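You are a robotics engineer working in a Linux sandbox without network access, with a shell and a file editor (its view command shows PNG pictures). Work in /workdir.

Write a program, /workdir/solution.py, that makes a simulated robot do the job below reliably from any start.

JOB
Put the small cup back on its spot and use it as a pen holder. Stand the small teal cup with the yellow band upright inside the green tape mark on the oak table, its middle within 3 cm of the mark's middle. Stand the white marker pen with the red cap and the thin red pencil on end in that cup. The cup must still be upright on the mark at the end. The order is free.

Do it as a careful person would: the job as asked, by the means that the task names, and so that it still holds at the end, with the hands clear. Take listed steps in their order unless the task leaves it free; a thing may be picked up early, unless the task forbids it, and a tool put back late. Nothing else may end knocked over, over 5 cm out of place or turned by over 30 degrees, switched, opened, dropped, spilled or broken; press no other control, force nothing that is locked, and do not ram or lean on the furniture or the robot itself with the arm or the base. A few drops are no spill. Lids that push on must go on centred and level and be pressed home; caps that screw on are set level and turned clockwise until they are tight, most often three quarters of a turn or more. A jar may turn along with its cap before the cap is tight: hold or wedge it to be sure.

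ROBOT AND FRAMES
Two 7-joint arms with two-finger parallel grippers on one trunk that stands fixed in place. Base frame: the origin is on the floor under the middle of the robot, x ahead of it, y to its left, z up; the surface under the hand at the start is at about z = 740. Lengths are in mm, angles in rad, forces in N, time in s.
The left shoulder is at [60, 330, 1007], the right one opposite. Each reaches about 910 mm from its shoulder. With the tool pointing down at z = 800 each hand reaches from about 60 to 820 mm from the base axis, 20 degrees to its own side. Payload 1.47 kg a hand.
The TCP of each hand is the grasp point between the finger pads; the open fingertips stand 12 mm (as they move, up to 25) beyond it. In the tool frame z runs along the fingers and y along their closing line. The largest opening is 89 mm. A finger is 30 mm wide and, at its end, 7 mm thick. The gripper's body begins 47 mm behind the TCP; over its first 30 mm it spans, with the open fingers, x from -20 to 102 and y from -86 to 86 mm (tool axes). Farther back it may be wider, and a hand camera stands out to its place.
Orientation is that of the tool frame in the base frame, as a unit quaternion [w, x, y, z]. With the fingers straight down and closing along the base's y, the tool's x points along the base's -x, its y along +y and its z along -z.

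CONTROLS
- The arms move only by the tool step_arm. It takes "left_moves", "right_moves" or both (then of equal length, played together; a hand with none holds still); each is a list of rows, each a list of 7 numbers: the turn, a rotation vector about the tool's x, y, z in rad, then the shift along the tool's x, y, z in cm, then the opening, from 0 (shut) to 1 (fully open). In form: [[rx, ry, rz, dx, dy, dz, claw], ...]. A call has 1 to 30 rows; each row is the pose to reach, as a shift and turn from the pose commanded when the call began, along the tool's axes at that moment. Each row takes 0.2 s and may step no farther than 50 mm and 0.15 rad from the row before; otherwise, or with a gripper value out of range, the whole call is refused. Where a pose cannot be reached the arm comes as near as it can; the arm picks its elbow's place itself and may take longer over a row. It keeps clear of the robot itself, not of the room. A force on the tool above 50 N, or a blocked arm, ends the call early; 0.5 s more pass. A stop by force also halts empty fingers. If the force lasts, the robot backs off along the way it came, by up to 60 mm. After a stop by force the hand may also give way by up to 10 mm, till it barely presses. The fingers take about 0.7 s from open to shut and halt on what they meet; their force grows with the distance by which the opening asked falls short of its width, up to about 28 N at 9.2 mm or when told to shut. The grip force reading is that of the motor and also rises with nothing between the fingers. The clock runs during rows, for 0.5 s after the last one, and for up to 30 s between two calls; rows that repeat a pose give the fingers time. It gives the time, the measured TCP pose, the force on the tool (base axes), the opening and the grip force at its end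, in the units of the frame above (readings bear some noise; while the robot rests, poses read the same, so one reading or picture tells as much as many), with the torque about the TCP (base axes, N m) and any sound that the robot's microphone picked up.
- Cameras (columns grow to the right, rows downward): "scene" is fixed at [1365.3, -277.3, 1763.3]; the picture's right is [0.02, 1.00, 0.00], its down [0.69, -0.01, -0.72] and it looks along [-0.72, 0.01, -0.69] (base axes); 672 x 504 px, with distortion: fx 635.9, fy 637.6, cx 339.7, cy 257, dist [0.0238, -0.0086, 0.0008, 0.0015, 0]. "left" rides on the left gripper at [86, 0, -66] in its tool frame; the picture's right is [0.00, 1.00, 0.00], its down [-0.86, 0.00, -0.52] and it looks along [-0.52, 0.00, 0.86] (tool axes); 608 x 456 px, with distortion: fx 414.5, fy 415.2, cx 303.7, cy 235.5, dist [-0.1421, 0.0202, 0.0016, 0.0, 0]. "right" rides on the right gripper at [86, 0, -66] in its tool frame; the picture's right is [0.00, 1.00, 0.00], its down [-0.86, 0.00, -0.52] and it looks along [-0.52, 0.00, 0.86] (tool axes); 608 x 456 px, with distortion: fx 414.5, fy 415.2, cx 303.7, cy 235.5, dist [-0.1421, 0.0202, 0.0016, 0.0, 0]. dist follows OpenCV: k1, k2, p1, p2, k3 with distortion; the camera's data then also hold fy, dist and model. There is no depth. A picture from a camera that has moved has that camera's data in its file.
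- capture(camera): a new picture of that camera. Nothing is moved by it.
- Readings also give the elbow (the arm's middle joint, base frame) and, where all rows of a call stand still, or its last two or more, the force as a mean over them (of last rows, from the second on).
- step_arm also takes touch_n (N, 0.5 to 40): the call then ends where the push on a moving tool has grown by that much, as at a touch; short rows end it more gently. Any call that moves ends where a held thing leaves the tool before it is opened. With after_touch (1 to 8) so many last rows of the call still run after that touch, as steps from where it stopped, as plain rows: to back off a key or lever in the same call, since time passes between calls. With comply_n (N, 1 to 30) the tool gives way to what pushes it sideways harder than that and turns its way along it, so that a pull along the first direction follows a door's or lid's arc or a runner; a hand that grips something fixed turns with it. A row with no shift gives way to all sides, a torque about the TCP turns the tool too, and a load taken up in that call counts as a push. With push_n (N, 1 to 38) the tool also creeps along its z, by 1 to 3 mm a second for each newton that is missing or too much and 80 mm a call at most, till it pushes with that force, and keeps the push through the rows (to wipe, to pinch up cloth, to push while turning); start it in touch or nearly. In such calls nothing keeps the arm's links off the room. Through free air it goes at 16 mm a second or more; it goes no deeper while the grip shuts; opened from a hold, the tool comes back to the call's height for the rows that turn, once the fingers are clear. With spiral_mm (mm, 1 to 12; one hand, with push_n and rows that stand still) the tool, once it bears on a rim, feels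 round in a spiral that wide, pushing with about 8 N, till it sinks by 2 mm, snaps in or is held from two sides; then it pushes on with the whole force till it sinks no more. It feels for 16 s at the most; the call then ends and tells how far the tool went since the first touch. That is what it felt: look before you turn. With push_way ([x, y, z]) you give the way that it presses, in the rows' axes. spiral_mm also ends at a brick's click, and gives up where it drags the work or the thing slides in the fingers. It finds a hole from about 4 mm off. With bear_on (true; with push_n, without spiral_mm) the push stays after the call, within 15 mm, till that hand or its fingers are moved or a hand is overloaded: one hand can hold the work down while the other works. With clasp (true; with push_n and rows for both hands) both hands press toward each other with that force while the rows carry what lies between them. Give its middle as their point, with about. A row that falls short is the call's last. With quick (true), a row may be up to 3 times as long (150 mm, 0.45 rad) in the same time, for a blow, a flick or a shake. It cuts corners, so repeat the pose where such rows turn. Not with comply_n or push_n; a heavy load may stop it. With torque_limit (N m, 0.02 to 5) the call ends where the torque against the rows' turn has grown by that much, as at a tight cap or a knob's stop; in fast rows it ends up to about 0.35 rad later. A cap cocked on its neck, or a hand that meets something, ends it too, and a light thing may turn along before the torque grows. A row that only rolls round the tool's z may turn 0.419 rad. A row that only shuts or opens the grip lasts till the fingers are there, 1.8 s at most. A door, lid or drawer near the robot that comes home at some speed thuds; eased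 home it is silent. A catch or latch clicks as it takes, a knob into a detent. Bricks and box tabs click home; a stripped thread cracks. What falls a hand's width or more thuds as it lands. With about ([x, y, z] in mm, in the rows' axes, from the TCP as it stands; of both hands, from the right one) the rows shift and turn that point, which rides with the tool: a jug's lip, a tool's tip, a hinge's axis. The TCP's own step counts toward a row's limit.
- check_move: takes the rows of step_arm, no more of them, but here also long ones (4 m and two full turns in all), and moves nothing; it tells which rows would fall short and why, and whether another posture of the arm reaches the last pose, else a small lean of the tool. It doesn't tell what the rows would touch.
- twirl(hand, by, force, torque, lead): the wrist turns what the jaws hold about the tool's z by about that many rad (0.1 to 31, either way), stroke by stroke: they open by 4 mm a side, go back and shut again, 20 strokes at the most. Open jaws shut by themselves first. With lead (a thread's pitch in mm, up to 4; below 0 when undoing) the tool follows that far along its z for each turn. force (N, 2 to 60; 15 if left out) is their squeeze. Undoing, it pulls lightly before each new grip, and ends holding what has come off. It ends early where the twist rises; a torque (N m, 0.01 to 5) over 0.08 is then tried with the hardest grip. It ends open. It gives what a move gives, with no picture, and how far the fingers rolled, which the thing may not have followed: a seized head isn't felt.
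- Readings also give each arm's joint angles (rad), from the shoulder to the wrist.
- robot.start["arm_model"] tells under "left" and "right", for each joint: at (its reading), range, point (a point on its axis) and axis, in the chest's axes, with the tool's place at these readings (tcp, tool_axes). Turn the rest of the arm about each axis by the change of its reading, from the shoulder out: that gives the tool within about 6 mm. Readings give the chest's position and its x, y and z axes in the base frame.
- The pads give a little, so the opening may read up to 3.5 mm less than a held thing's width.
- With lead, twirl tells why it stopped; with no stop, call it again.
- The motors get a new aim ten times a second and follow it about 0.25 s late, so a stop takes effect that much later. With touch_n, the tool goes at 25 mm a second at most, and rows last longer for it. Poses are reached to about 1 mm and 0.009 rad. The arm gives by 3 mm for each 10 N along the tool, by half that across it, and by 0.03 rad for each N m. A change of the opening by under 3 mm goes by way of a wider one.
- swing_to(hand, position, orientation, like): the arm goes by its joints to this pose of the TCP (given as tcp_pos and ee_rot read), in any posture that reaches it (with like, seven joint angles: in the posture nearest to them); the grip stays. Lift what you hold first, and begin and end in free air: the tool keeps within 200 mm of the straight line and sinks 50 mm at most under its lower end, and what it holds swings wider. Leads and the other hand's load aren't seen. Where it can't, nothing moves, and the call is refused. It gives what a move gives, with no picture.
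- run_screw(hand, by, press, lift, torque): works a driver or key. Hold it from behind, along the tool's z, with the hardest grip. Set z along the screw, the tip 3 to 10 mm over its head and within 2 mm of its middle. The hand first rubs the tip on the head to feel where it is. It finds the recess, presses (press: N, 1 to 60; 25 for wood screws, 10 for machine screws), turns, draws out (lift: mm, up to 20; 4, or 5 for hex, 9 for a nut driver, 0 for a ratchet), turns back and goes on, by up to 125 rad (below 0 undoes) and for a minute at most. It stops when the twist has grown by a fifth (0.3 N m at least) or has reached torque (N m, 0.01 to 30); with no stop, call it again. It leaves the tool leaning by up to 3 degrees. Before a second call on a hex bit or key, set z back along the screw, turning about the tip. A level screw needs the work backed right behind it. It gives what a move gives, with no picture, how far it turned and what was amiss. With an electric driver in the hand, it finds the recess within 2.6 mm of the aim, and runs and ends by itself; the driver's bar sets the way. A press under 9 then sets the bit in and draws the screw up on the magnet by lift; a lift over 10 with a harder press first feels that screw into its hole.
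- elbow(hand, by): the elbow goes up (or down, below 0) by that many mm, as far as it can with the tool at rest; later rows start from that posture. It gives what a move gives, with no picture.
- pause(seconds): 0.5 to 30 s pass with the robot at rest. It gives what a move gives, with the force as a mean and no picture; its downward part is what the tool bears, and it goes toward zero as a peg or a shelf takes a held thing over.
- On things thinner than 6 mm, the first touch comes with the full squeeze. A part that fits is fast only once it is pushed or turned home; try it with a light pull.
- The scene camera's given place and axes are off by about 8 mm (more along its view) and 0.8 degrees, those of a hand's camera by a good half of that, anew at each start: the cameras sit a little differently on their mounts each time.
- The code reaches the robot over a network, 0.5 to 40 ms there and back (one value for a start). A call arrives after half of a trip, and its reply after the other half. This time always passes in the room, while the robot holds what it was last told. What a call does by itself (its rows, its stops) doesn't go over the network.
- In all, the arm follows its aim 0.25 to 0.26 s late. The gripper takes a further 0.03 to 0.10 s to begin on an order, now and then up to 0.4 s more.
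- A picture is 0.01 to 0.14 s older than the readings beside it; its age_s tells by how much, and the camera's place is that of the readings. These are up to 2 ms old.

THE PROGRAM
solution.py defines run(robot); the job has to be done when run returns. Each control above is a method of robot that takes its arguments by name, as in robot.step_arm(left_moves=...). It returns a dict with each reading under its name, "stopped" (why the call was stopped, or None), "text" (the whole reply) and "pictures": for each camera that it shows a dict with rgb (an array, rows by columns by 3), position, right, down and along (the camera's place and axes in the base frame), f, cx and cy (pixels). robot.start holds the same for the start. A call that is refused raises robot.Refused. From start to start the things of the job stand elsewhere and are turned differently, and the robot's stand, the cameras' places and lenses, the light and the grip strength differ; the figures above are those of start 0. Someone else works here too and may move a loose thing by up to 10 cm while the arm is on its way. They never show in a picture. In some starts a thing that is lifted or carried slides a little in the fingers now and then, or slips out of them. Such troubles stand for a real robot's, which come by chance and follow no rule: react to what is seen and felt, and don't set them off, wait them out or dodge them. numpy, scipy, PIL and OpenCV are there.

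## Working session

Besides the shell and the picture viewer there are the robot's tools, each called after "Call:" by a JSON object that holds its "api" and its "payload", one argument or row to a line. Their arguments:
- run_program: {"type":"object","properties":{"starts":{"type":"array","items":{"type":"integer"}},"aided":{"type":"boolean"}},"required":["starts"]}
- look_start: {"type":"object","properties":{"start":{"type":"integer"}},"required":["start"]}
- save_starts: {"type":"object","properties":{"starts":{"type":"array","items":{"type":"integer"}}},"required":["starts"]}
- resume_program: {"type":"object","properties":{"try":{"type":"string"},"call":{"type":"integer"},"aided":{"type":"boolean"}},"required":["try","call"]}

Start 0 reads:
t: 0.0
left_tcp_pos: [389.8, -36.3, 1060.5]
left_ee_rot: [0.0, 0.0, 1.0, 0.0]
left_ft_force: [-0.3, -0.1, 0.1]
left_wrist_torque: [0.02, 0.0, 0.0]
left_finger_gap: 88.6
left_finger_force: 0.0
left_joint angles: [0.756, 0.045, 0.084, 1.719, -0.003, 1.377, -2.302]
left_elbow: [105.1, 281.2, 1296.8]
right_tcp_pos: [430.5, -462.7, 1120.6]
right_ee_rot: [0.0, 0.0, 1.0, 0.0]
right_ft_force: [-0.4, 0.2, 0.5]
right_wrist_torque: [0.01, 0.01, -0.01]
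right_finger_gap: 88.8
right_finger_force: 0.0
right_joint angles: [-1.244, -0.384, 0.705, 1.873, 0.246, 1.566, 2.566]
right_elbow: [68.4, -249.3, 1296.4]
chest position: [0.1, -0.1, 1007.0]
chest axes: [[1.0, -0.0002, 0.0], [0.0002, 1.0, 0.0], [0.0, 0.0, 1.0]]
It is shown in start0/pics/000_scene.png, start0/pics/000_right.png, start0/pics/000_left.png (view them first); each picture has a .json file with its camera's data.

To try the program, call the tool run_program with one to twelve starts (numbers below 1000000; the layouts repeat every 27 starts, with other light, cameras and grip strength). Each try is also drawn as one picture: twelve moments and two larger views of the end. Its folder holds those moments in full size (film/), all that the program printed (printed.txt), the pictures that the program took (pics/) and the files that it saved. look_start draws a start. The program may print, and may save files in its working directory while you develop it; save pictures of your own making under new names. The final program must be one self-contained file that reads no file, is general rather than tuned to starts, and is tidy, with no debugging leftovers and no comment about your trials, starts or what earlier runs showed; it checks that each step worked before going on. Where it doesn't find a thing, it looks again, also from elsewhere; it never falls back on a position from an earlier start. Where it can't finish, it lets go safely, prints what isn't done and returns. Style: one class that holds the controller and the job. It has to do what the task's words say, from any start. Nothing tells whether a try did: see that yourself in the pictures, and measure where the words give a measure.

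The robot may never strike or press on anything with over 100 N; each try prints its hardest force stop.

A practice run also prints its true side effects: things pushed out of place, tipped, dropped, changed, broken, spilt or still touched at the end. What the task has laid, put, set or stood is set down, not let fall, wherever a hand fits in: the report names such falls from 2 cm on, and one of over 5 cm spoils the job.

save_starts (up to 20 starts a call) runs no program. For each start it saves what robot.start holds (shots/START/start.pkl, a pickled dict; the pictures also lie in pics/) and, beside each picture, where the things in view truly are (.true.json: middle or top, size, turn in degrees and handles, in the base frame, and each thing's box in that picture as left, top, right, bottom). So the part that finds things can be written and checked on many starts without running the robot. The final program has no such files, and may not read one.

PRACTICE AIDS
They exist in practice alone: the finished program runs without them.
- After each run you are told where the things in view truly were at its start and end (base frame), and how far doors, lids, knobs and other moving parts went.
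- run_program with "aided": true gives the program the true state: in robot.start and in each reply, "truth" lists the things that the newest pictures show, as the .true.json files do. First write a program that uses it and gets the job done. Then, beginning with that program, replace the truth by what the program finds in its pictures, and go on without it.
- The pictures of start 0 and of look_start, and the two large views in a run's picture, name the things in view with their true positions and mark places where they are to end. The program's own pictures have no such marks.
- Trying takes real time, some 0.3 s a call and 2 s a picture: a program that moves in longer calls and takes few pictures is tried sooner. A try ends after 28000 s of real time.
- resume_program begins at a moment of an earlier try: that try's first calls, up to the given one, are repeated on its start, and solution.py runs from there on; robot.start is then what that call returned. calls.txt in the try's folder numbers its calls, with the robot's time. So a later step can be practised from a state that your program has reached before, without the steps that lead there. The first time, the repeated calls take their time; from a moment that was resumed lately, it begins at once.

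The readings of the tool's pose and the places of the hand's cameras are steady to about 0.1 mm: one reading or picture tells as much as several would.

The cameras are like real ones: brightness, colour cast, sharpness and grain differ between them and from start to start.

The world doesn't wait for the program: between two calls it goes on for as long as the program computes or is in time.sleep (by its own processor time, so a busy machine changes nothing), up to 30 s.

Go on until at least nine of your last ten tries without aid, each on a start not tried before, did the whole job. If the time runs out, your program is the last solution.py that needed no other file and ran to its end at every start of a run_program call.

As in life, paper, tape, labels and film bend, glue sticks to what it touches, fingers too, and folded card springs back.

```bash
cd /workdir; ls -laR . | head -50; cat start0/pics/*.json; nproc; free -g; python -V
```

```text
.:
total 16
drwxr-xr-x  4 agent agent 4096 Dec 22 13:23 .
drwxr-xr-x 22 root  root  4096 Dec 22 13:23 ..
drwxr-xr-x  2 agent agent 4096 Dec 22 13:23 pics
drwxr-xr-x  3 agent agent 4096 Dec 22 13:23 start0

./pics:
total 8
drwxr-xr-x 2 agent agent 4096 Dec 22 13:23 .
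drwxr-xr-x 4 agent agent 4096 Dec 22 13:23 ..

./start0:
total 12
drwxr-xr-x 3 agent agent 4096 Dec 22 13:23 .
drwxr-xr-x 4 agent agent 4096 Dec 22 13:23 ..
drwxr-xr-x 2 agent agent 4096 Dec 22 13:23 pics

./start0/pics:
total 1180
drwxr-xr-x 2 agent agent   4096 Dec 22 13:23 .
drwxr-xr-x 3 agent agent   4096 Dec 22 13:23 ..
-rw-r--r-- 1 agent agent    267 Jan  1  1970 000_left.json
-rw-r--r-- 1 agent agent 319110 Jan  1  1970 000_left.png
-rw-r--r-- 1 agent agent    270 Jan  1  1970 000_right.json
-rw-r--r-- 1 agent agent 356198 Jan  1  1970 000_right.png
-rw-r--r-- 1 agent agent    274 Jan  1  1970 000_scene.json
-rw-r--r-- 1 agent agent 509415 Jan  1  1970 000_scene.png
{"position": [303.5, -34.7, 1127.4], "right": [-0.0013, 1.0, -0.0007], "down": [0.856, 0.0015, 0.5169], "along": [0.5169, 0.0001, -0.856], "f": 414.5, "cx": 303.7, "cy": 235.5, "fy": 415.2, "dist": [-0.1421, 0.0202, 0.0016, 0.0, 0], "model": "radial", "age_s": 0.037}{"position": [344.0, -461.9, 1185.9], "right": [-0.0015, 1.0, -0.0008], "down": [0.8558, 0.0017, 0.5173], "along": [0.5173, 0.0002, -0.8558], "f": 414.5, "cx": 303.7, "cy": 235.5, "fy": 415.2, "dist": [-0.1421, 0.0202, 0.0016, 0.0, 0], "model": "radial", "age_s": 0.049}{"position": [1365.3, -277.3, 1763.3], "right": [0.0207, 0.9998, 0.0], "down": [0.6912, -0.0143, -0.7225], "along": [-0.7223, 0.015, -0.6914], "f": 635.9, "cx": 339.7, "cy": 257.0, "fy": 637.6, "dist": [0.0238, -0.0086, 0.0008, 0.0015, 0], "model": "radial", "age_s": 0.025}2
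               total        used        free      shared  buff/cache   available
Mem:               3           0           3           0           0           3
Swap:              0           0           0
Python 3.13.15
```

View /workdir/start0/pics/000_scene.png

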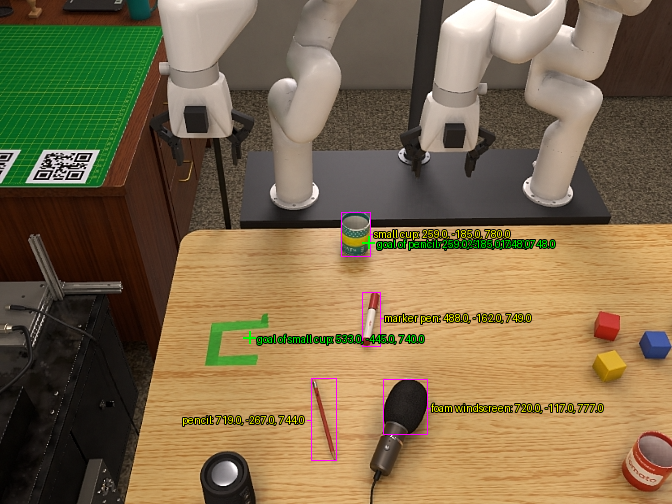

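View /workdir/start0/pics/000_right.png

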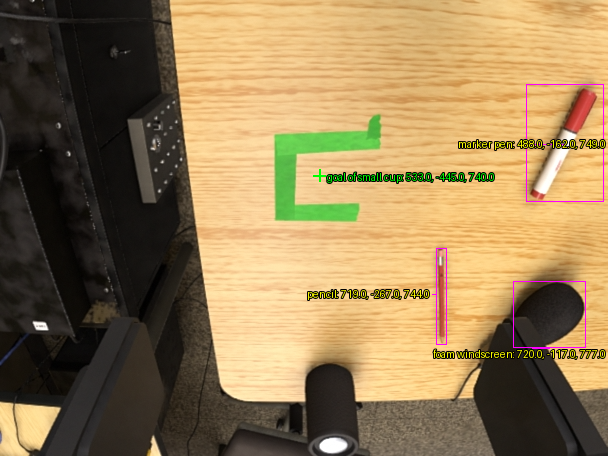

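View /workdir/start0/pics/000_left.png

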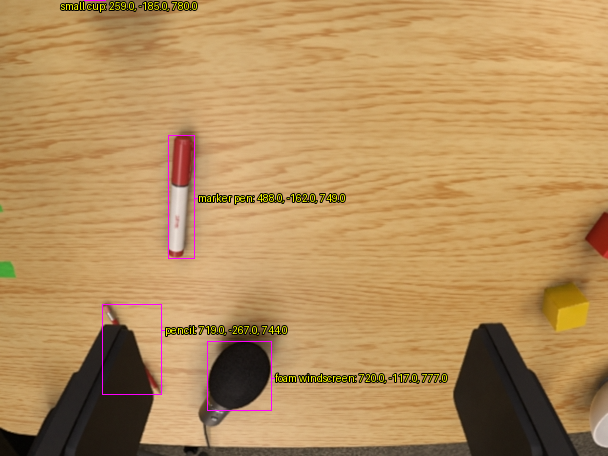

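Call:
{"api": "save_starts", "payload": {
  "starts": [0,1,2,3,4,5,6,7,8,9,10,11,12,13,14,15,16,17,18,19]
}}

```text
shots/0: start.pkl, pics/000_scene.true.json, pics/000_right.true.json, pics/000_left.true.json
shots/1: start.pkl, pics/000_scene.true.json, pics/000_right.true.json, pics/000_left.true.json
shots/2: start.pkl, pics/000_scene.true.json, pics/000_right.true.json, pics/000_left.true.json
shots/3: start.pkl, pics/000_scene.true.json, pics/000_right.true.json, pics/000_left.true.json
shots/4: start.pkl, pics/000_scene.true.json, pics/000_right.true.json, pics/000_left.true.json
shots/5: start.pkl, pics/000_scene.true.json, pics/000_right.true.json, pics/000_left.true.json
shots/6: start.pkl, pics/000_scene.true.json, pics/000_right.true.json, pics/000_left.true.json
shots/7: start.pkl, pics/000_scene.true.json, pics/000_right.true.json, pics/000_left.true.json
shots/8: start.pkl, pics/000_scene.true.json, pics/000_right.true.json, pics/000_left.true.json
shots/9: start.pkl, pics/000_scene.true.json, pics/000_right.true.json, pics/000_left.true.json
shots/10: start.pkl, pics/000_scene.true.json, pics/000_right.true.json, pics/000_left.true.json
shots/11: start.pkl, pics/000_scene.true.json, pics/000_right.true.json, pics/000_left.true.json
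shots/12: start.pkl, pics/000_scene.true.json, pics/000_right.true.json, pics/000_left.true.json
shots/13: start.pkl, pics/000_scene.true.json, pics/000_right.true.json, pics/000_left.true.json
shots/14: start.pkl, pics/000_scene.true.json, pics/000_right.true.json, pics/000_left.true.json
shots/15: start.pkl, pics/000_scene.true.json, pics/000_right.true.json, pics/000_left.true.json
shots/16: start.pkl, pics/000_scene.true.json, pics/000_right.true.json, pics/000_left.true.json
shots/17: start.pkl, pics/000_scene.true.json, pics/000_right.true.json, pics/000_left.true.json
shots/18: start.pkl, pics/000_scene.true.json, pics/000_right.true.json, pics/000_left.true.json
shots/19: start.pkl, pics/000_scene.true.json, pics/000_right.true.json, pics/000_left.true.json
```

```bash
cd /workdir; ls -R shots | head -40; cat shots/0/pics/*true.json; pip list 2>/dev/null
```

```text
shots:
0
1
10
11
12
13
14
15
16
17
18
19
2
3
4
5
6
7
8
9

shots/0:
pics
start.pkl

shots/0/pics:
000_left.json
000_left.png
000_left.true.json
000_right.json
000_right.png
000_right.true.json
000_scene.json
000_scene.png
000_scene.true.json

shots/1:
pics
start.pkl
{"time_s": 0.0, "things": [{"name": "small cup", "centre": [259.0, -185.0, 780.0], "size": [66.0, 66.0, 81.0], "yaw": -165.0, "tilt": 0, "foot_top_z": [740.0, 821.0], "box": [61, -20, 150, -1]}, {"name": "green tape mark", "top": [533.0, -445.0, 740.0], "size": [104.0, 90.0], "yaw": -90.0}, {"name": "marker pen", "centre": [488.0, -162.0, 749.0], "size": [135.0, 20.0, 18.0], "yaw": 168.0, "tilt": 0, "foot_top_z": [740.0, 758.0], "box": [168, 135, 194, 258]}, {"name": "pencil", "centre": [719.0, -267.0, 744.0], "size": [172.0, 8.0, 8.0], "yaw": 12.0, "tilt": 0, "foot_top_z": [740.0, 748.0], "box": [102, 304, 161, 394]}, {"name": "foam windscreen",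 "centre": [720.0, -117.0, 777.0], "size": [71.0, 71.0, 94.0], "yaw": -26.0, "tilt": 82, "foot_top_z": [735.0, 819.0], "box": [207, 341, 271, 410]}]}{"time_s": 0.0, "things": [{"name": "small cup", "centre": [259.0, -185.0, 780.0], "size": [66.0, 66.0, 81.0], "yaw": -165.0, "tilt": 0, "foot_top_z": [740.0, 821.0]}, {"name": "green tape mark", "top": [533.0, -445.0, 740.0], "size": [104.0, 90.0], "yaw": -90.0}, {"name": "marker pen", "centre": [488.0, -162.0, 749.0], "size": [135.0, 20.0, 18.0], "yaw": 168.0, "tilt": 0, "foot_top_z": [740.0, 758.0], "box": [526, 84, 603, 201]}, {"name": "pencil", "centre": [719.0, -267.0, 744.0], "size": [172.0, 8.0, 8.0], "yaw": 12.0, "tilt": 0, "foot_top_z": [740.0, 748.0], "box": [436, 248, 446, 344]}, {"name": "foam windscreen", "centre": [720.0, -117.0, 777.0], "size": [71.0, 71.0, 94.0], "yaw": -26.0, "tilt": 82, "foot_top_z": [735.0, 819.0], "box": [513, 281, 585, 347]}]}{"time_s": 0.0, "things": [{"name": "small cup", "centre": [259.0, -185.0, 780.0], "size": [66.0, 66.0, 81.0], "yaw": -165.0, "tilt": 0, "foot_top_z": [740.0, 821.0], "box": [341, 212, 370, 256]}, {"name": "green tape mark", "top": [533.0, -445.0, 740.0], "size": [104.0, 90.0], "yaw": -90.0}, {"name": "marker pen", "centre": [488.0, -162.0, 749.0], "size": [135.0, 20.0, 18.0], "yaw": 168.0, "tilt": 0, "foot_top_z": [740.0, 758.0], "box": [362, 292, 380, 346]}, {"name": "pencil", "centre": [719.0, -267.0, 744.0], "size": [172.0, 8.0, 8.0], "yaw": 12.0, "tilt": 0, "foot_top_z": [740.0, 748.0], "box": [311, 378, 336, 460]}, {"name": "foam windscreen", "centre": [720.0, -117.0, 777.0], "size": [71.0, 71.0, 94.0], "yaw": -26.0, "tilt": 82, "foot_top_z": [735.0, 819.0], "box": [383, 379, 427, 434]}]}
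```

Call:
{"api": "save_starts", "payload": {
  "starts": [20,21,22,23,24,25,26,27,28,29,30,31,32,33,34,35,36,37,38,39]
}}

```text
shots/20: start.pkl, pics/000_scene.true.json, pics/000_right.true.json, pics/000_left.true.json
shots/21: start.pkl, pics/000_scene.true.json, pics/000_right.true.json, pics/000_left.true.json
shots/22: start.pkl, pics/000_scene.true.json, pics/000_right.true.json, pics/000_left.true.json
shots/23: start.pkl, pics/000_scene.true.json, pics/000_right.true.json, pics/000_left.true.json
shots/24: start.pkl, pics/000_scene.true.json, pics/000_right.true.json, pics/000_left.true.json
shots/25: start.pkl, pics/000_scene.true.json, pics/000_right.true.json, pics/000_left.true.json
shots/26: start.pkl, pics/000_scene.true.json, pics/000_right.true.json, pics/000_left.true.json
shots/27: start.pkl, pics/000_scene.true.json, pics/000_right.true.json, pics/000_left.true.json
shots/28: start.pkl, pics/000_scene.true.json, pics/000_right.true.json, pics/000_left.true.json
shots/29: start.pkl, pics/000_scene.true.json, pics/000_right.true.json, pics/000_left.true.json
shots/30: start.pkl, pics/000_scene.true.json, pics/000_right.true.json, pics/000_left.true.json
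shots/31: start.pkl, pics/000_scene.true.json, pics/000_right.true.json, pics/000_left.true.json
shots/32: start.pkl, pics/000_scene.true.json, pics/000_right.true.json, pics/000_left.true.json
shots/33: start.pkl, pics/000_scene.true.json, pics/000_right.true.json, pics/000_left.true.json
shots/34: start.pkl, pics/000_scene.true.json, pics/000_right.true.json, pics/000_left.true.json
shots/35: start.pkl, pics/000_scene.true.json, pics/000_right.true.json, pics/000_left.true.json
shots/36: start.pkl, pics/000_scene.true.json, pics/000_right.true.json, pics/000_left.true.json
shots/37: start.pkl, pics/000_scene.true.json, pics/000_right.true.json, pics/000_left.true.json
shots/38: start.pkl, pics/000_scene.true.json, pics/000_right.true.json, pics/000_left.true.json
shots/39: start.pkl, pics/000_scene.true.json, pics/000_right.true.json, pics/000_left.true.json
```

```bash
cd /workdir; cat > summ.py <<'E'
import json,pickle,numpy as np
for s in range(40):
    d=pickle.load(open(f'shots/{s}/start.pkl','rb'))
    t=json.load(open(f'shots/{s}/pics/000_scene.true.json'))['things']
    print(s,'L',d['left_tcp_pos'],'R',d['right_tcp_pos'],'chest',d['chest position'],'cam',d['pictures']['scene']['position'])
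    for x in t: print('    ',x['name'],x.get('centre',x.get('top')),x['size'],x['yaw'],x.get('tilt'))
d=pickle.load(open('shots/0/start.pkl','rb'))
for k,v in d.items():
    if k!='pictures': print(k,repr(v))
print({k:(v if k!='rgb' else v.shape) for k,v in d['pictures']['left'].items()})
E
python summ.py
```

```text
0 L [389.8, -36.3, 1060.5] R [430.5, -462.7, 1120.6] chest [0.1, -0.1, 1007.0] cam [1365.3 -277.3 1763.3]
     small cup [259.0, -185.0, 780.0] [66.0, 66.0, 81.0] -165.0 0
     green tape mark [533.0, -445.0, 740.0] [104.0, 90.0] -90.0 None
     marker pen [488.0, -162.0, 749.0] [135.0, 20.0, 18.0] 168.0 0
     pencil [719.0, -267.0, 744.0] [172.0, 8.0, 8.0] 12.0 0
     foam windscreen [720.0, -117.0, 777.0] [71.0, 71.0, 94.0] -26.0 82
1 L [498.8, 21.3, 1091.7] R [348.0, -304.8, 1120.2] chest [0.1, 0.0, 1007.0] cam [ 862.4 -220.9 1661. ]
     small cup [375.0, -177.0, 780.0] [66.0, 66.0, 81.0] -15.0 0
     green tape mark [583.0, -395.0, 740.0] [104.0, 90.0] -90.0 None
     marker pen [329.0, 16.0, 749.0] [135.0, 20.0, 18.0] -122.0 0
     pencil [523.0, -133.0, 744.0] [172.0, 8.0, 8.0] -44.0 0
     foam windscreen [770.0, -67.0, 777.0] [71.0, 71.0, 94.0] -26.0 82
2 L [433.2, 314.2, 1062.8] R [515.0, -89.0, 1049.4] chest [-0.1, 0.2, 1007.2] cam [ 885.4 -462.9 1535.3]
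     small cup [607.0, 5.0, 780.0] [66.0, 66.0, 81.0] -12.0 0
     green tape mark [667.0, 245.0, 740.0] [104.0, 90.0] 90.0 None
     marker pen [803.0, -120.0, 749.0] [135.0, 20.0, 18.0] 28.0 0
     pencil [543.0, 287.0, 744.0] [172.0, 8.0, 8.0] -69.0 0
     foam windscreen [480.0, -83.0, 777.0] [71.0, 71.0, 94.0] 154.0 82
     microphone [425.0, -55.0, 768.0] [41.0, 41.0, 168.0] 154.0 82
     black speaker [314.0, 219.0, 802.0] [79.0, 79.0, 125.0] -38.0 0
3 L [391.5, -11.8, 1140.6] R [356.8, -451.8, 1142.1] chest [-0.1, 0.1, 1006.8] cam [1075.6 -499.1 1457.4]
     small cup [379.0, -257.0, 780.0] [66.0, 66.0, 81.0] 39.0 0
     green tape mark [633.0, -445.0, 740.0] [104.0, 90.0] -90.0 None
     marker pen [372.0, -6.0, 749.0] [135.0, 20.0, 18.0] 101.0 0
     pencil [641.0, -182.0, 744.0] [172.0, 8.0, 8.0] 127.0 0
4 L [366.7, 137.7, 1088.5] R [437.4, -151.8, 1041.1] chest [0.1, -0.1, 1006.9] cam [1461.1 -238.3 1764.3]
     small cup [579.0, 61.0, 780.0] [66.0, 66.0, 81.0] 173.0 0
     green tape mark [617.0, 195.0, 740.0] [104.0, 90.0] 90.0 None
     marker pen [785.0, -282.0, 749.0] [135.0, 20.0, 18.0] 152.0 0
     pencil [416.0, 16.0, 744.0] [172.0, 8.0, 8.0] -27.0 0
     foam windscreen [430.0, -133.0, 777.0] [71.0, 71.0, 94.0] 154.0 82
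     microphone [376.0, -105.0, 768.0] [41.0, 41.0, 168.0] 154.0 82Traceback (most recent call last):
  File "/workdir/summ.py", line 6, in <module>
    for x in t: print('    ',x['name'],x.get('centre',x.get('top')),x['size'],x['yaw'],x.get('tilt'))
                                                                    ~^^^^^^^^
KeyError: 'size'
```

```bash
cd /workdir; cat > summ.py <<'E'
import json,pickle,numpy as np
for s in range(40):
    d=pickle.load(open(f'shots/{s}/start.pkl','rb'))
    T={}
    for c in ('scene','left','right'):
        for x in json.load(open(f'shots/{s}/pics/000_{c}.true.json'))['things']: T[x['name']]=x
    print(s,'L',d['left_tcp_pos'],'R',d['right_tcp_pos'],'cam',d['pictures']['scene']['position'])
    print('    ','; '.join(f"{n[:9]} {[int(v) for v in x.get('centre',x.get('top',[]))]} {x.get('yaw')} {x.get('tilt') or ''}" for n,x in T.items()))
    if s==4: print(T)
d=pickle.load(open('shots/0/start.pkl','rb'))
for k,v in d.items():
    if k!='pictures': print(k,repr(v))
print({k:(v if k!='rgb' else v.shape) for k,v in d['pictures']['left'].items()})
E
python summ.py
```

```text
0 L [389.8, -36.3, 1060.5] R [430.5, -462.7, 1120.6] cam [1365.3 -277.3 1763.3]
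     small cup [259, -185, 780] -165.0 ; green tap [533, -445, 740] -90.0 ; marker pe [488, -162, 749] 168.0 ; pencil [719, -267, 744] 12.0 ; foam wind [720, -117, 777] -26.0 82
1 L [498.8, 21.3, 1091.7] R [348.0, -304.8, 1120.2] cam [ 862.4 -220.9 1661. ]
     small cup [375, -177, 780] -15.0 ; green tap [583, -395, 740] -90.0 ; marker pe [329, 16, 749] -122.0 ; pencil [523, -133, 744] -44.0 ; foam wind [770, -67, 777] -26.0 82
2 L [433.2, 314.2, 1062.8] R [515.0, -89.0, 1049.4] cam [ 885.4 -462.9 1535.3]
     small cup [607, 5, 780] -12.0 ; green tap [667, 245, 740] 90.0 ; marker pe [803, -120, 749] 28.0 ; pencil [543, 287, 744] -69.0 ; foam wind [480, -83, 777] 154.0 82; microphon [425, -55, 768] 154.0 82; black spe [314, 219, 802] -38.0 
3 L [391.5, -11.8, 1140.6] R [356.8, -451.8, 1142.1] cam [1075.6 -499.1 1457.4]
     small cup [379, -257, 780] 39.0 ; green tap [633, -445, 740] -90.0 ; marker pe [372, -6, 749] 101.0 ; pencil [641, -182, 744] 127.0 
4 L [366.7, 137.7, 1088.5] R [437.4, -151.8, 1041.1] cam [1461.1 -238.3 1764.3]
     small cup [579, 61, 780] 173.0 ; green tap [617, 195, 740] 90.0 ; marker pe [785, -282, 749] 152.0 ; pencil [416, 16, 744] -27.0 ; foam wind [430, -133, 777] 154.0 82; microphon [376, -105, 768] 154.0 82; microphon [344, -90, 783] None ; black spe [264, 169, 802] -38.0 
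{'small cup': {'name': 'small cup', 'centre': [579.0, 61.0, 780.0], 'size': [66.0, 66.0, 81.0], 'yaw': 173.0, 'tilt': 0, 'foot_top_z': [740.0, 821.0], 'box': [471, 209, 572, 315]}, 'green tape mark': {'name': 'green tape mark', 'top': [617.0, 195.0, 740.0], 'size': [104.0, 90.0], 'yaw': 90.0}, 'marker pen': {'name': 'marker pen', 'centre': [785.0, -282.0, 749.0], 'size': [135.0, 20.0, 18.0], 'yaw': 152.0, 'tilt': 0, 'foot_top_z': [740.0, 758.0], 'box': [174, 340, 226, 411]}, 'pencil': {'name': 'pencil', 'centre': [416.0, 16.0, 744.0], 'size': [172.0, 8.0, 8.0], 'yaw': -27.0, 'tilt': 0, 'foot_top_z': [740.0, 748.0], 'box': [429, -21, 572, 166]}, 'foam windscreen': {'name': 'foam windscreen', 'centre': [430.0, -133.0, 777.0], 'size': [71.0, 71.0, 94.0], 'yaw': 154.0, 'tilt': 82, 'foot_top_z': [735.0, 819.0], 'box': [271, 25, 384, 159]}, 'microphone': {'name': 'microphone', 'centre': [376.0, -105.0, 768.0], 'size': [41.0, 41.0, 168.0], 'yaw': 154.0, 'tilt': 82, 'foot_top_z': [736.0, 801.0], 'box': [328, -25, 417, 52]}, 'microphone mute button': {'name': 'microphone mute button', 'centre': [344.0, -90.0, 783.0], 'handles': [[343.0, -89.0, 785.0]], 'moves': 'slides', 'axis': [0.13, -0.06, -0.99], 'now': -0.0, 'shut_open': [0.0, 2.0], 'box': [382, -24, 397, -17]}, 'black speaker': {'name': 'black speaker', 'centre': [264.0, 169.0, 802.0], 'size': [79.0, 79.0, 125.0], 'yaw': -38.0, 'tilt': 0, 'foot_top_z': [740.0, 865.0]}}
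5 L [421.2, 191.6, 1085.1] R [440.8, -140.5, 1039.8] cam [ 977.5  503.8 1478.8]
     small cup [550, 114, 780] 48.0 ; green tap [617, 194, 740] 90.0 ; marker pe [774, -269, 749] -121.0 ; pencil [603, -87, 744] -52.0 ; foam wind [430, -133, 777] 154.0 82; microphon [375, -106, 768] 154.0 82; microphon [344, -90, 783] None ; black spe [264, 169, 802] -38.0 
6 L [398.5, 234.9, 1095.8] R [459.6, -656.8, 1085.1] cam [1046.1 -371.5 1736.5]
     small cup [647, -115, 780] -26.0 ; green tap [617, 245, 740] 90.0 ; marker pe [783, -84, 749] 82.0 ; pencil [430, 271, 744] 66.0 ; black spe [264, 219, 802] -38.0 ; cereal bo [330, -670, 774] 90.0 ; blue wood [570, -600, 760] 87.0 ; green woo [630, -700, 760] 121.0 ; yellow wo [520, -490, 760] 104.0 ; red woode [620, -520, 760] 70.0 ; red tomat [310, -480, 780] 120.0 ; yellow co [620, -820, 768] 120.0 ; microphon [344, -40, 783] None ; microphon [375, -55, 768] 154.0 82; grey tray [380, -930, 757] -180.0 
7 L [389.8, -36.6, 1050.0] R [384.8, -420.8, 1086.8] cam [1071.5 -222.9 1492.1]
     small cup [582, -298, 780] -74.0 ; green tap [583, -394, 740] -90.0 ; marker pe [306, -188, 749] -59.0 ; pencil [730, -266, 744] -69.0 
8 L [421.9, 190.2, 1061.2] R [418.4, -198.1, 1045.1] cam [1025.6 -634.9 1810.3]
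     small cup [883, -70, 780] -77.0 ; green tap [617, 195, 740] 90.0 ; marker pe [637, -79, 749] -113.0 ; pencil [474, 148, 744] 82.0 ; foam wind [430, -133, 777] 154.0 82; microphon [376, -105, 768] 154.0 82; microphon [344, -90, 783] None ; black spe [264, 169, 802] -38.0 ; red tomat [310, -530, 780] 120.0 
9 L [359.2, 291.8, 1086.4] R [383.2, -80.5, 1113.8] cam [1044.4  -33.5 1663. ]
     small cup [596, 269, 780] 164.0 ; green tap [617, 195, 740] 90.0 ; marker pe [737, -239, 749] -24.0 ; pencil [386, 69, 744] -59.0 ; black spe [264, 169, 802] -38.0 ; microphon [344, -90, 783] None ; foam wind [430, -133, 777] 154.0 82; microphon [376, -105, 768] 154.0 82
10 L [381.5, 262.1, 1114.6] R [385.3, -71.6, 1078.9] cam [1096.7 -182.1 1501.1]
     small cup [787, 85, 780] 33.0 ; green tap [617, 244, 740] 90.0 ; marker pe [670, -138, 749] 72.0 ; pencil [583, 341, 744] 13.0 ; microphon [344, -40, 783] None ; foam wind [430, -83, 777] 154.0 82; microphon [375, -56, 768] 154.0 82; black spe [264, 219, 802] -38.0 
11 L [363.0, 147.1, 1112.9] R [370.7, -126.5, 1111.7] cam [ 737.   532.8 1582.2]
     small cup [625, 82, 780] -32.0 ; green tap [617, 244, 740] 90.0 ; marker pe [711, -251, 749] 6.0 ; pencil [669, -67, 744] -77.0 ; black spe [264, 219, 802] -38.0 ; microphon [344, -40, 783] None ; foam wind [430, -83, 777] 154.0 82; microphon [375, -56, 768] 154.0 82
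12 L [426.5, 321.3, 1068.4] R [385.6, -67.8, 1099.2] cam [ 997.7  239.6 1569.5]
     small cup [772, 149, 780] -94.0 ; green tap [617, 195, 740] 90.0 ; marker pe [711, 12, 749] -160.0 ; pencil [437, 237, 744] -108.0 ; microphon [344, -90, 783] None ; foam wind [430, -133, 777] 154.0 82; microphon [376, -105, 768] 154.0 82; black spe [264, 169, 802] -38.0 
13 L [364.2, 143.5, 1141.0] R [366.0, -139.2, 1110.3] cam [ 801.3  701.3 1391. ]
     small cup [612, -138, 780] -115.0 ; green tap [617, 195, 740] 90.0 ; marker pe [784, -70, 749] -53.0 ; pencil [406, 58, 744] 52.0 ; microphon [344, -90, 783] None ; foam wind [430, -133, 777] 154.0 82; microphon [376, -105, 768] 154.0 82; black spe [264, 169, 802] -38.0 
14 L [368.1, 133.6, 1126.4] R [338.8, -617.8, 1103.5] cam [ 846.6 -881.7 1483.3]
     small cup [679, -141, 780] 122.0 ; green tap [667, 195, 740] 90.0 ; marker pe [786, -137, 749] 80.0 ; pencil [491, 54, 744] 118.0 ; speaker v [289, 137, 838] None ; black spe [314, 169, 802] -38.0 ; red tomat [360, -530, 780] 120.0 ; cereal bo [380, -720, 774] 90.0 ; microphon [394, -90, 783] None ; yellow wo [570, -540, 760] 104.0 ; microphon [426, -105, 768] 154.0 82; blue wood [620, -650, 760] 87.0 
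15 L [401.4, 230.4, 1035.2] R [520.8, -89.4, 1036.7] cam [ 981.3  430.1 1540.8]
     small cup [673, 172, 780] 48.0 ; green tap [617, 194, 740] 90.0 ; marker pe [754, -69, 749] -154.0 ; pencil [430, 133, 744] 140.0 ; foam wind [430, -133, 777] 154.0 82; black spe [264, 169, 802] -38.0 ; microphon [375, -106, 768] 154.0 82; microphon [344, -90, 783] None 
16 L [460.5, 332.4, 1054.9] R [456.3, -76.8, 1042.2] cam [ 998.9   37.6 1616.1]
     small cup [595, 286, 780] 97.0 ; green tap [617, 195, 740] 90.0 ; marker pe [635, -238, 749] -110.0 ; pencil [430, 197, 744] 115.0 ; foam wind [430, -133, 777] 154.0 82; microphon [344, -90, 783] None ; microphon [376, -105, 768] 154.0 82; black spe [264, 169, 802] -38.0 
17 L [326.8, 215.8, 1127.4] R [382.9, -82.6, 1135.3] cam [ 775.   588.7 1510.5]
     small cup [799, 176, 780] -116.0 ; green tap [617, 194, 740] 90.0 ; marker pe [526, 66, 749] 54.0 ; pencil [476, 219, 744] 60.0 ; black spe [264, 169, 802] -38.0 ; microphon [344, -90, 783] None ; foam wind [430, -133, 777] 154.0 82; microphon [375, -106, 768] 154.0 82
18 L [429.4, 172.7, 1035.7] R [358.8, -157.2, 1119.0] cam [ 648.1 -643.2 1347.7]
     small cup [629, -89, 780] -136.0 ; green tap [617, 194, 740] 90.0 ; marker pe [714, -88, 749] -97.0 ; pencil [476, 53, 744] -18.0 ; speaker v [239, 137, 838] None ; black spe [264, 169, 802] -38.0 ; speaker p [239, 137, 816] None ; speaker v [239, 137, 794] None ; speaker p [239, 137, 772] None ; microphon [344, -90, 783] None ; foam wind [430, -133, 777] 154.0 82; microphon [375, -106, 768] 154.0 82
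19 L [345.2, 185.2, 1136.3] R [377.5, -103.5, 1103.2] cam [ 992.6 -500.3 1490. ]
     small cup [779, 84, 780] 88.0 ; green tap [617, 194, 740] 90.0 ; marker pe [755, -242, 749] 10.0 ; pencil [550, 60, 744] -115.0 ; microphon [344, -90, 783] None ; foam wind [430, -133, 777] 154.0 82; microphon [375, -106, 768] 154.0 82; black spe [264, 169, 802] -38.0 
20 L [337.4, 198.7, 1140.0] R [435.9, -155.4, 1038.3] cam [1103.5  293.  1430.7]
     small cup [574, 191, 780] 8.0 ; green tap [617, 195, 740] 90.0 ; marker pe [683, -209, 749] 90.0 ; pencil [699, 33, 744] -148.0 ; foam wind [430, -133, 777] 154.0 82; microphon [376, -105, 768] 154.0 82; microphon [344, -90, 783] None ; black spe [264, 169, 802] -38.0 
21 L [364.2, 143.5, 1121.7] R [371.5, -124.5, 1105.8] cam [1080.8 -367.9 1597.8]
     small cup [597, 44, 780] 35.0 ; green tap [617, 194, 740] 90.0 ; marker pe [852, -247, 749] 8.0 ; pencil [663, -40, 744] 170.0 ; microphon [344, -90, 783] None ; foam wind [430, -133, 777] 154.0 82; black spe [264, 169, 802] -38.0 ; microphon [375, -106, 768] 154.0 82
22 L [362.5, 287.7, 1111.0] R [384.3, -76.2, 1114.6] cam [ 989.  -505.1 1400.2]
     small cup [639, 240, 780] 128.0 ; green tap [617, 194, 740] 90.0 ; marker pe [643, -238, 749] -43.0 ; pencil [478, 231, 744] 32.0 ; microphon [344, -90, 783] None ; foam wind [430, -133, 777] 154.0 82; black spe [264, 169, 802] -38.0 ; microphon [375, -106, 768] 154.0 82
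23 L [422.9, 325.9, 1058.2] R [495.7, 3.9, 1048.5] cam [ 894.8  475.2 1475.4]
     small cup [597, 200, 780] 7.0 ; green tap [617, 244, 740] 90.0 ; marker pe [611, 82, 749] 148.0 ; pencil [443, 291, 744] 157.0 ; foam wind [430, -83, 777] 154.0 82; microphon [375, -56, 768] 154.0 82; microphon [344, -40, 783] None ; black spe [264, 219, 802] -38.0 
24 L [377.5, 268.2, 1065.1] R [374.1, -115.6, 1097.1] cam [ 989.2  -79.3 1563.1]
     small cup [645, 67, 780] 104.0 ; green tap [617, 194, 740] 90.0 ; marker pe [699, -47, 749] -24.0 ; pencil [462, 133, 744] 135.0 ; black spe [264, 169, 802] -38.0 ; microphon [344, -90, 783] None ; foam wind [430, -133, 777] 154.0 82; microphon [375, -106, 768] 154.0 82
25 L [365.5, 140.1, 1084.5] R [347.3, -180.2, 1104.2] cam [ 913.9  565.8 1510.6]
     small cup [687, -101, 780] 95.0 ; green tap [617, 194, 740] 90.0 ; marker pe [791, -236, 749] 40.0 ; pencil [428, 127, 744] -175.0 ; black spe [264, 169, 802] -38.0 ; microphon [344, -90, 783] None ; foam wind [430, -133, 777] 154.0 82; microphon [375, -106, 768] 154.0 82
26 L [357.1, 160.3, 1113.3] R [361.3, -150.6, 1091.6] cam [1120.6  323.1 1351.6]
     small cup [713, -113, 780] -118.0 ; green tap [617, 195, 740] 90.0 ; marker pe [590, 14, 749] 70.0 ; pencil [469, 198, 744] 144.0 ; microphon [344, -90, 783] None ; foam wind [430, -133, 777] 154.0 82; microphon [376, -105, 768] 154.0 82; black spe [264, 169, 802] -38.0 
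27 L [388.2, -51.5, 1048.9] R [394.0, -409.2, 1087.7] cam [ 884.1  136.2 1602.9]
     small cup [259, -185, 780] -165.0 ; green tap [533, -444, 740] -90.0 ; marker pe [488, -162, 749] 168.0 ; pencil [719, -267, 744] 12.0 ; foam wind [720, -117, 777] -26.0 82
28 L [391.4, -14.7, 1135.1] R [357.3, -293.6, 1121.9] cam [ 576.2 -899.7 1379.2]
     small cup [375, -177, 780] -15.0 ; green tap [583, -395, 740] -90.0 ; marker pe [329, 16, 749] -122.0 ; pencil [523, -133, 744] -44.0 
29 L [393.3, 244.1, 1120.1] R [441.5, -139.3, 1057.5] cam [ 929.9  791.  1355.8]
     small cup [607, 5, 780] -12.0 ; green tap [667, 245, 740] 90.0 ; marker pe [803, -120, 749] 28.0 ; pencil [543, 287, 744] -69.0 ; foam wind [480, -83, 777] 154.0 82; microphon [394, -40, 783] None ; microphon [425, -55, 768] 154.0 82; black spe [314, 219, 802] -38.0 
30 L [391.6, 0.7, 1132.8] R [431.7, -458.3, 1132.9] cam [ 844.3 -506.2 1658.2]
     small cup [379, -257, 780] 39.0 ; green tap [633, -445, 740] -90.0 ; marker pe [372, -6, 749] 101.0 ; pencil [641, -182, 744] 127.0 
31 L [368.8, 131.7, 1101.0] R [443.9, -130.9, 1042.3] cam [1135.5 -318.8 1560.9]
     small cup [579, 61, 780] 173.0 ; green tap [617, 194, 740] 90.0 ; marker pe [785, -282, 749] 152.0 ; pencil [416, 16, 744] -27.0 ; foam wind [430, -133, 777] 154.0 82; microphon [375, -106, 768] 154.0 82; microphon [344, -90, 783] None ; black spe [264, 169, 802] -38.0 
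32 L [370.6, 126.2, 1093.6] R [359.0, -156.2, 1134.9] cam [ 818.7 -835.1 1837.7]
     small cup [550, 114, 780] 48.0 ; green tap [617, 194, 740] 90.0 ; marker pe [774, -269, 749] -121.0 ; pencil [603, -87, 744] -52.0 ; black spe [264, 169, 802] -38.0 ; microphon [344, -90, 783] None ; foam wind [430, -133, 777] 154.0 82; microphon [375, -106, 768] 154.0 82
33 L [415.6, 203.6, 1059.9] R [379.8, -96.2, 1102.2] cam [ 725.7  744.8 1492.5]
     small cup [647, -115, 780] -26.0 ; green tap [617, 244, 740] 90.0 ; marker pe [783, -84, 749] 82.0 ; pencil [430, 271, 744] 65.0 ; black spe [264, 219, 802] -38.0 ; microphon [344, -40, 783] None ; foam wind [430, -83, 777] 154.0 82; microphon [375, -56, 768] 154.0 82
34 L [462.8, -3.8, 1049.9] R [372.9, -521.0, 1089.6] cam [ 910.6 -471.  1600.7]
     small cup [582, -298, 780] -74.0 ; green tap [583, -395, 740] -90.0 ; marker pe [306, -188, 749] -59.0 ; pencil [730, -266, 744] -69.0 ; foam wind [770, -67, 777] -26.0 82
35 L [431.1, 168.2, 1040.4] R [376.7, -107.1, 1115.7] cam [1029.8  765.6 1785.9]
     small cup [883, -70, 780] -77.0 ; green tap [617, 194, 740] 90.0 ; marker pe [637, -79, 749] -113.0 ; pencil [474, 148, 744] 82.0 ; black spe [264, 169, 802] -38.0 ; microphon [344, -90, 783] None ; foam wind [430, -133, 777] 154.0 82; microphon [375, -106, 768] 154.0 82
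36 L [384.3, 257.2, 1080.6] R [452.3, -98.1, 1032.6] cam [1026.1  -16.9 1678.3]
     small cup [596, 269, 780] 164.0 ; green tap [617, 194, 740] 90.0 ; marker pe [737, -239, 749] -24.0 ; pencil [386, 69, 744] -59.0 ; foam wind [430, -133, 777] 154.0 82; microphon [375, -106, 768] 154.0 82; black spe [264, 169, 802] -38.0 
37 L [346.1, 183.2, 1122.6] R [372.9, -119.8, 1071.7] cam [ 722.6 -591.  1360.1]
     small cup [787, 85, 780] 33.0 ; green tap [617, 245, 740] 90.0 ; marker pe [670, -138, 749] 72.0 ; pencil [583, 341, 744] 13.0 ; microphon [344, -40, 783] None ; foam wind [430, -83, 777] 154.0 82; microphon [375, -55, 768] 154.0 82; black spe [264, 219, 802] -38.0 
38 L [406.2, 221.7, 1057.5] R [360.6, -152.7, 1120.2] cam [ 760.7 -572.6 1512.7]
     small cup [625, 82, 780] -32.0 ; green tap [617, 244, 740] 90.0 ; marker pe [711, -251, 749] 6.0 ; pencil [669, -67, 744] -77.0 ; black spe [264, 219, 802] -38.0 ; microphon [344, -40, 783] None ; foam wind [430, -83, 777] 154.0 82; microphon [375, -56, 768] 154.0 82
39 L [400.6, 231.6, 1085.4] R [452.6, -96.9, 1034.1] cam [1050.5 -164.7 1456.7]
     small cup [772, 149, 780] -95.0 ; green tap [617, 194, 740] 90.0 ; marker pe [711, 12, 749] -160.0 ; pencil [437, 237, 744] -109.0 ; foam wind [430, -133, 777] 154.0 82; microphon [344, -90, 783] None ; microphon [375, -106, 768] 154.0 82; black spe [264, 169, 802] -38.0 
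stopped None
text 't: 0.0\nleft_tcp_pos: [389.8, -36.3, 1060.5]\nleft_ee_rot: [0.0, 0.0, 1.0, 0.0]\nleft_ft_force: [-0.3, -0.1, 0.1]\nleft_wrist_torque: [0.02, 0.0, 0.0]\nleft_finger_gap: 88.6\nleft_finger_force: 0.0\nleft_joint angles: [0.756, 0.045, 0.084, 1.719, -0.003, 1.377, -2.302]\nleft_elbow: [105.1, 281.2, 1296.8]\nright_tcp_pos: [430.5, -462.7, 1120.6]\nright_ee_rot: [0.0, 0.0, 1.0, 0.0]\nright_ft_force: [-0.4, 0.2, 0.5]\nright_wrist_torque: [0.01, 0.01, -0.01]\nright_finger_gap: 88.8\nright_finger_force: 0.0\nright_joint angles: [-1.244, -0.384, 0.705, 1.873, 0.246, 1.566, 2.566]\nright_elbow: [68.4, -249.3, 1296.4]\nchest position: [0.1, -0.1, 1007.0]\nchest axes: [[1.0, -0.0002, 0.0], [0.0002, 1.0, 0.0], [0.0, 0.0, 1.0]]'
t 0.0
left_tcp_pos [389.8, -36.3, 1060.5]
left_ee_rot [0.0, 0.0, 1.0, 0.0]
left_ft_force [-0.3, -0.1, 0.1]
left_wrist_torque [0.02, 0.0, 0.0]
left_finger_gap 88.6
left_finger_force 0.0
left_joint angles [0.756, 0.045, 0.084, 1.719, -0.003, 1.377, -2.302]
left_elbow [105.1, 281.2, 1296.8]
right_tcp_pos [430.5, -462.7, 1120.6]
right_ee_rot [0.0, 0.0, 1.0, 0.0]
right_ft_force [-0.4, 0.2, 0.5]
right_wrist_torque [0.01, 0.01, -0.01]
right_finger_gap 88.8
right_finger_force 0.0
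right_joint angles [-1.244, -0.384, 0.705, 1.873, 0.246, 1.566, 2.566]
right_elbow [68.4, -249.3, 1296.4]
chest position [0.1, -0.1, 1007.0]
chest axes [[1.0, -0.0002, 0.0], [0.0002, 1.0, 0.0], [0.0, 0.0, 1.0]]
arm_model {'left': {'at': [0.75555, 0.04555, 0.08395, 1.71932, -0.00384, 1.37689, -2.30174], 'range': [[-3.05433, 3.05433], [-2.02458, 2.05949], [-3.05433, 3.05433], [-0.05236, 3.15905], [-3.05433, 3.05433], [-1.65806, 3.10669], [-3.05433, 3.05433]], 'point': [[60.0, 330.0, 0.0], [60.0, 330.0, 0.0], [69.7, 320.9, 292.7], [104.7, 281.8, 290.3], [339.2, 20.6, 300.4], [339.2, 20.6, 300.4], [389.9, -36.0, 203.4]], 'axis': [[0.0, 0.0, -1.0], [0.6857, 0.7279, 0.0], [-0.0331, 0.0312, -0.999], [0.7442, 0.6679, -0.0038], [-0.6549, 0.7308, 0.1927], [0.7447, 0.6674, 0.0], [0.0, 0.0, 1.0]], 'slides': [False, False, False, False, False, False, False], 'tcp': [389.9, -36.0, 53.6], 'tool_axes': [[-1.0, 0.0003, 0.0], [0.0003, 1.0, 0.0], [0.0, 0.0, -1.0]]}, 'right': {'at': [-1.2439, -0.3838, 0.70564, 1.87326, 0.24539, 1.56608, 2.56511], 'range': [[-3.05433, 3.05433], [-2.02458, 2.05949], [-3.05433, 3.05433], [-0.05236, 3.15905], [-3.05433, 3.05433], [-1.65806, 3.10669], [-3.05433, 3.05433]], 'point': [[60.0, -330.0, 0.0], [60.0, -330.0, 0.0], [24.8, -226.1, 271.7], [68.9, -250.3, 286.7], [366.6, -421.3, 360.4], [366.6, -421.3, 360.4], [430.4, -462.8, 263.4]], 'axis': [[0.0, 0.0, 1.0], [0.9471, 0.321, 0.0], [-0.1202, 0.3546, 0.9273], [0.5278, 0.8139, -0.2428], [0.8384, -0.545, -0.0042], [0.545, 0.8384, 0.0002], [0.0006, -0.0001, -1.0]], 'slides': [False, False, False, False, False, False, False], 'tcp': [430.5, -462.8, 113.7], 'tool_axes': [[-1.0, -0.0001, -0.0006], [-0.0001, 1.0, -0.0001], [0.0006, -0.0001, -1.0]]}}
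{'position': array([ 303.5,  -34.7, 1127.4]), 'right': array([-1.3e-03,  1.0e+00, -7.0e-04]), 'down': array([0.856 , 0.0015, 0.5169]), 'along': array([ 5.169e-01,  1.000e-04, -8.560e-01]), 'f': 414.5, 'cx': 303.7, 'cy': 235.5, 'fy': 415.2, 'dist': array([-0.1421,  0.0202,  0.0016,  0.    ,  0.    ]), 'model': 'radial', 'age_s': 0.037, 'rgb': (456, 608, 3)}
```

```bash
cd /workdir; cat > mont.py <<'E'
import sys,cv2,numpy as np
def mont(files,out,cols=3,w=None):
    ims=[cv2.imread(f) if isinstance(f,str) else f for f in files]
    w=w or ims[0].shape[1]; h=int(w*0.75)
    ims=[cv2.resize(i,(w,h),interpolation=cv2.INTER_AREA) for i in ims]
    for i,f in zip(ims,files):
        if isinstance(f,str): cv2.putText(i,f[-34:],(3,14),0,0.45,(255,255,0),1)
    while len(ims)%cols: ims.append(np.zeros_like(ims[0]))
    cv2.imwrite(out,np.vstack([np.hstack(ims[i:i+cols]) for i in range(0,len(ims),cols)]))
if __name__=='__main__':
    mont(sys.argv[4:],sys.argv[1],int(sys.argv[2]),int(sys.argv[3]))
E
mkdir -p v; python mont.py v/a.png 3 600 shots/{1..9}/pics/000_scene.png; python mont.py v/b.png 3 600 shots/{10..18}/pics/000_scene.png; python mont.py v/c.png 3 600 shots/{19..27}/pics/000_scene.png
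```

```text
(no output)
```

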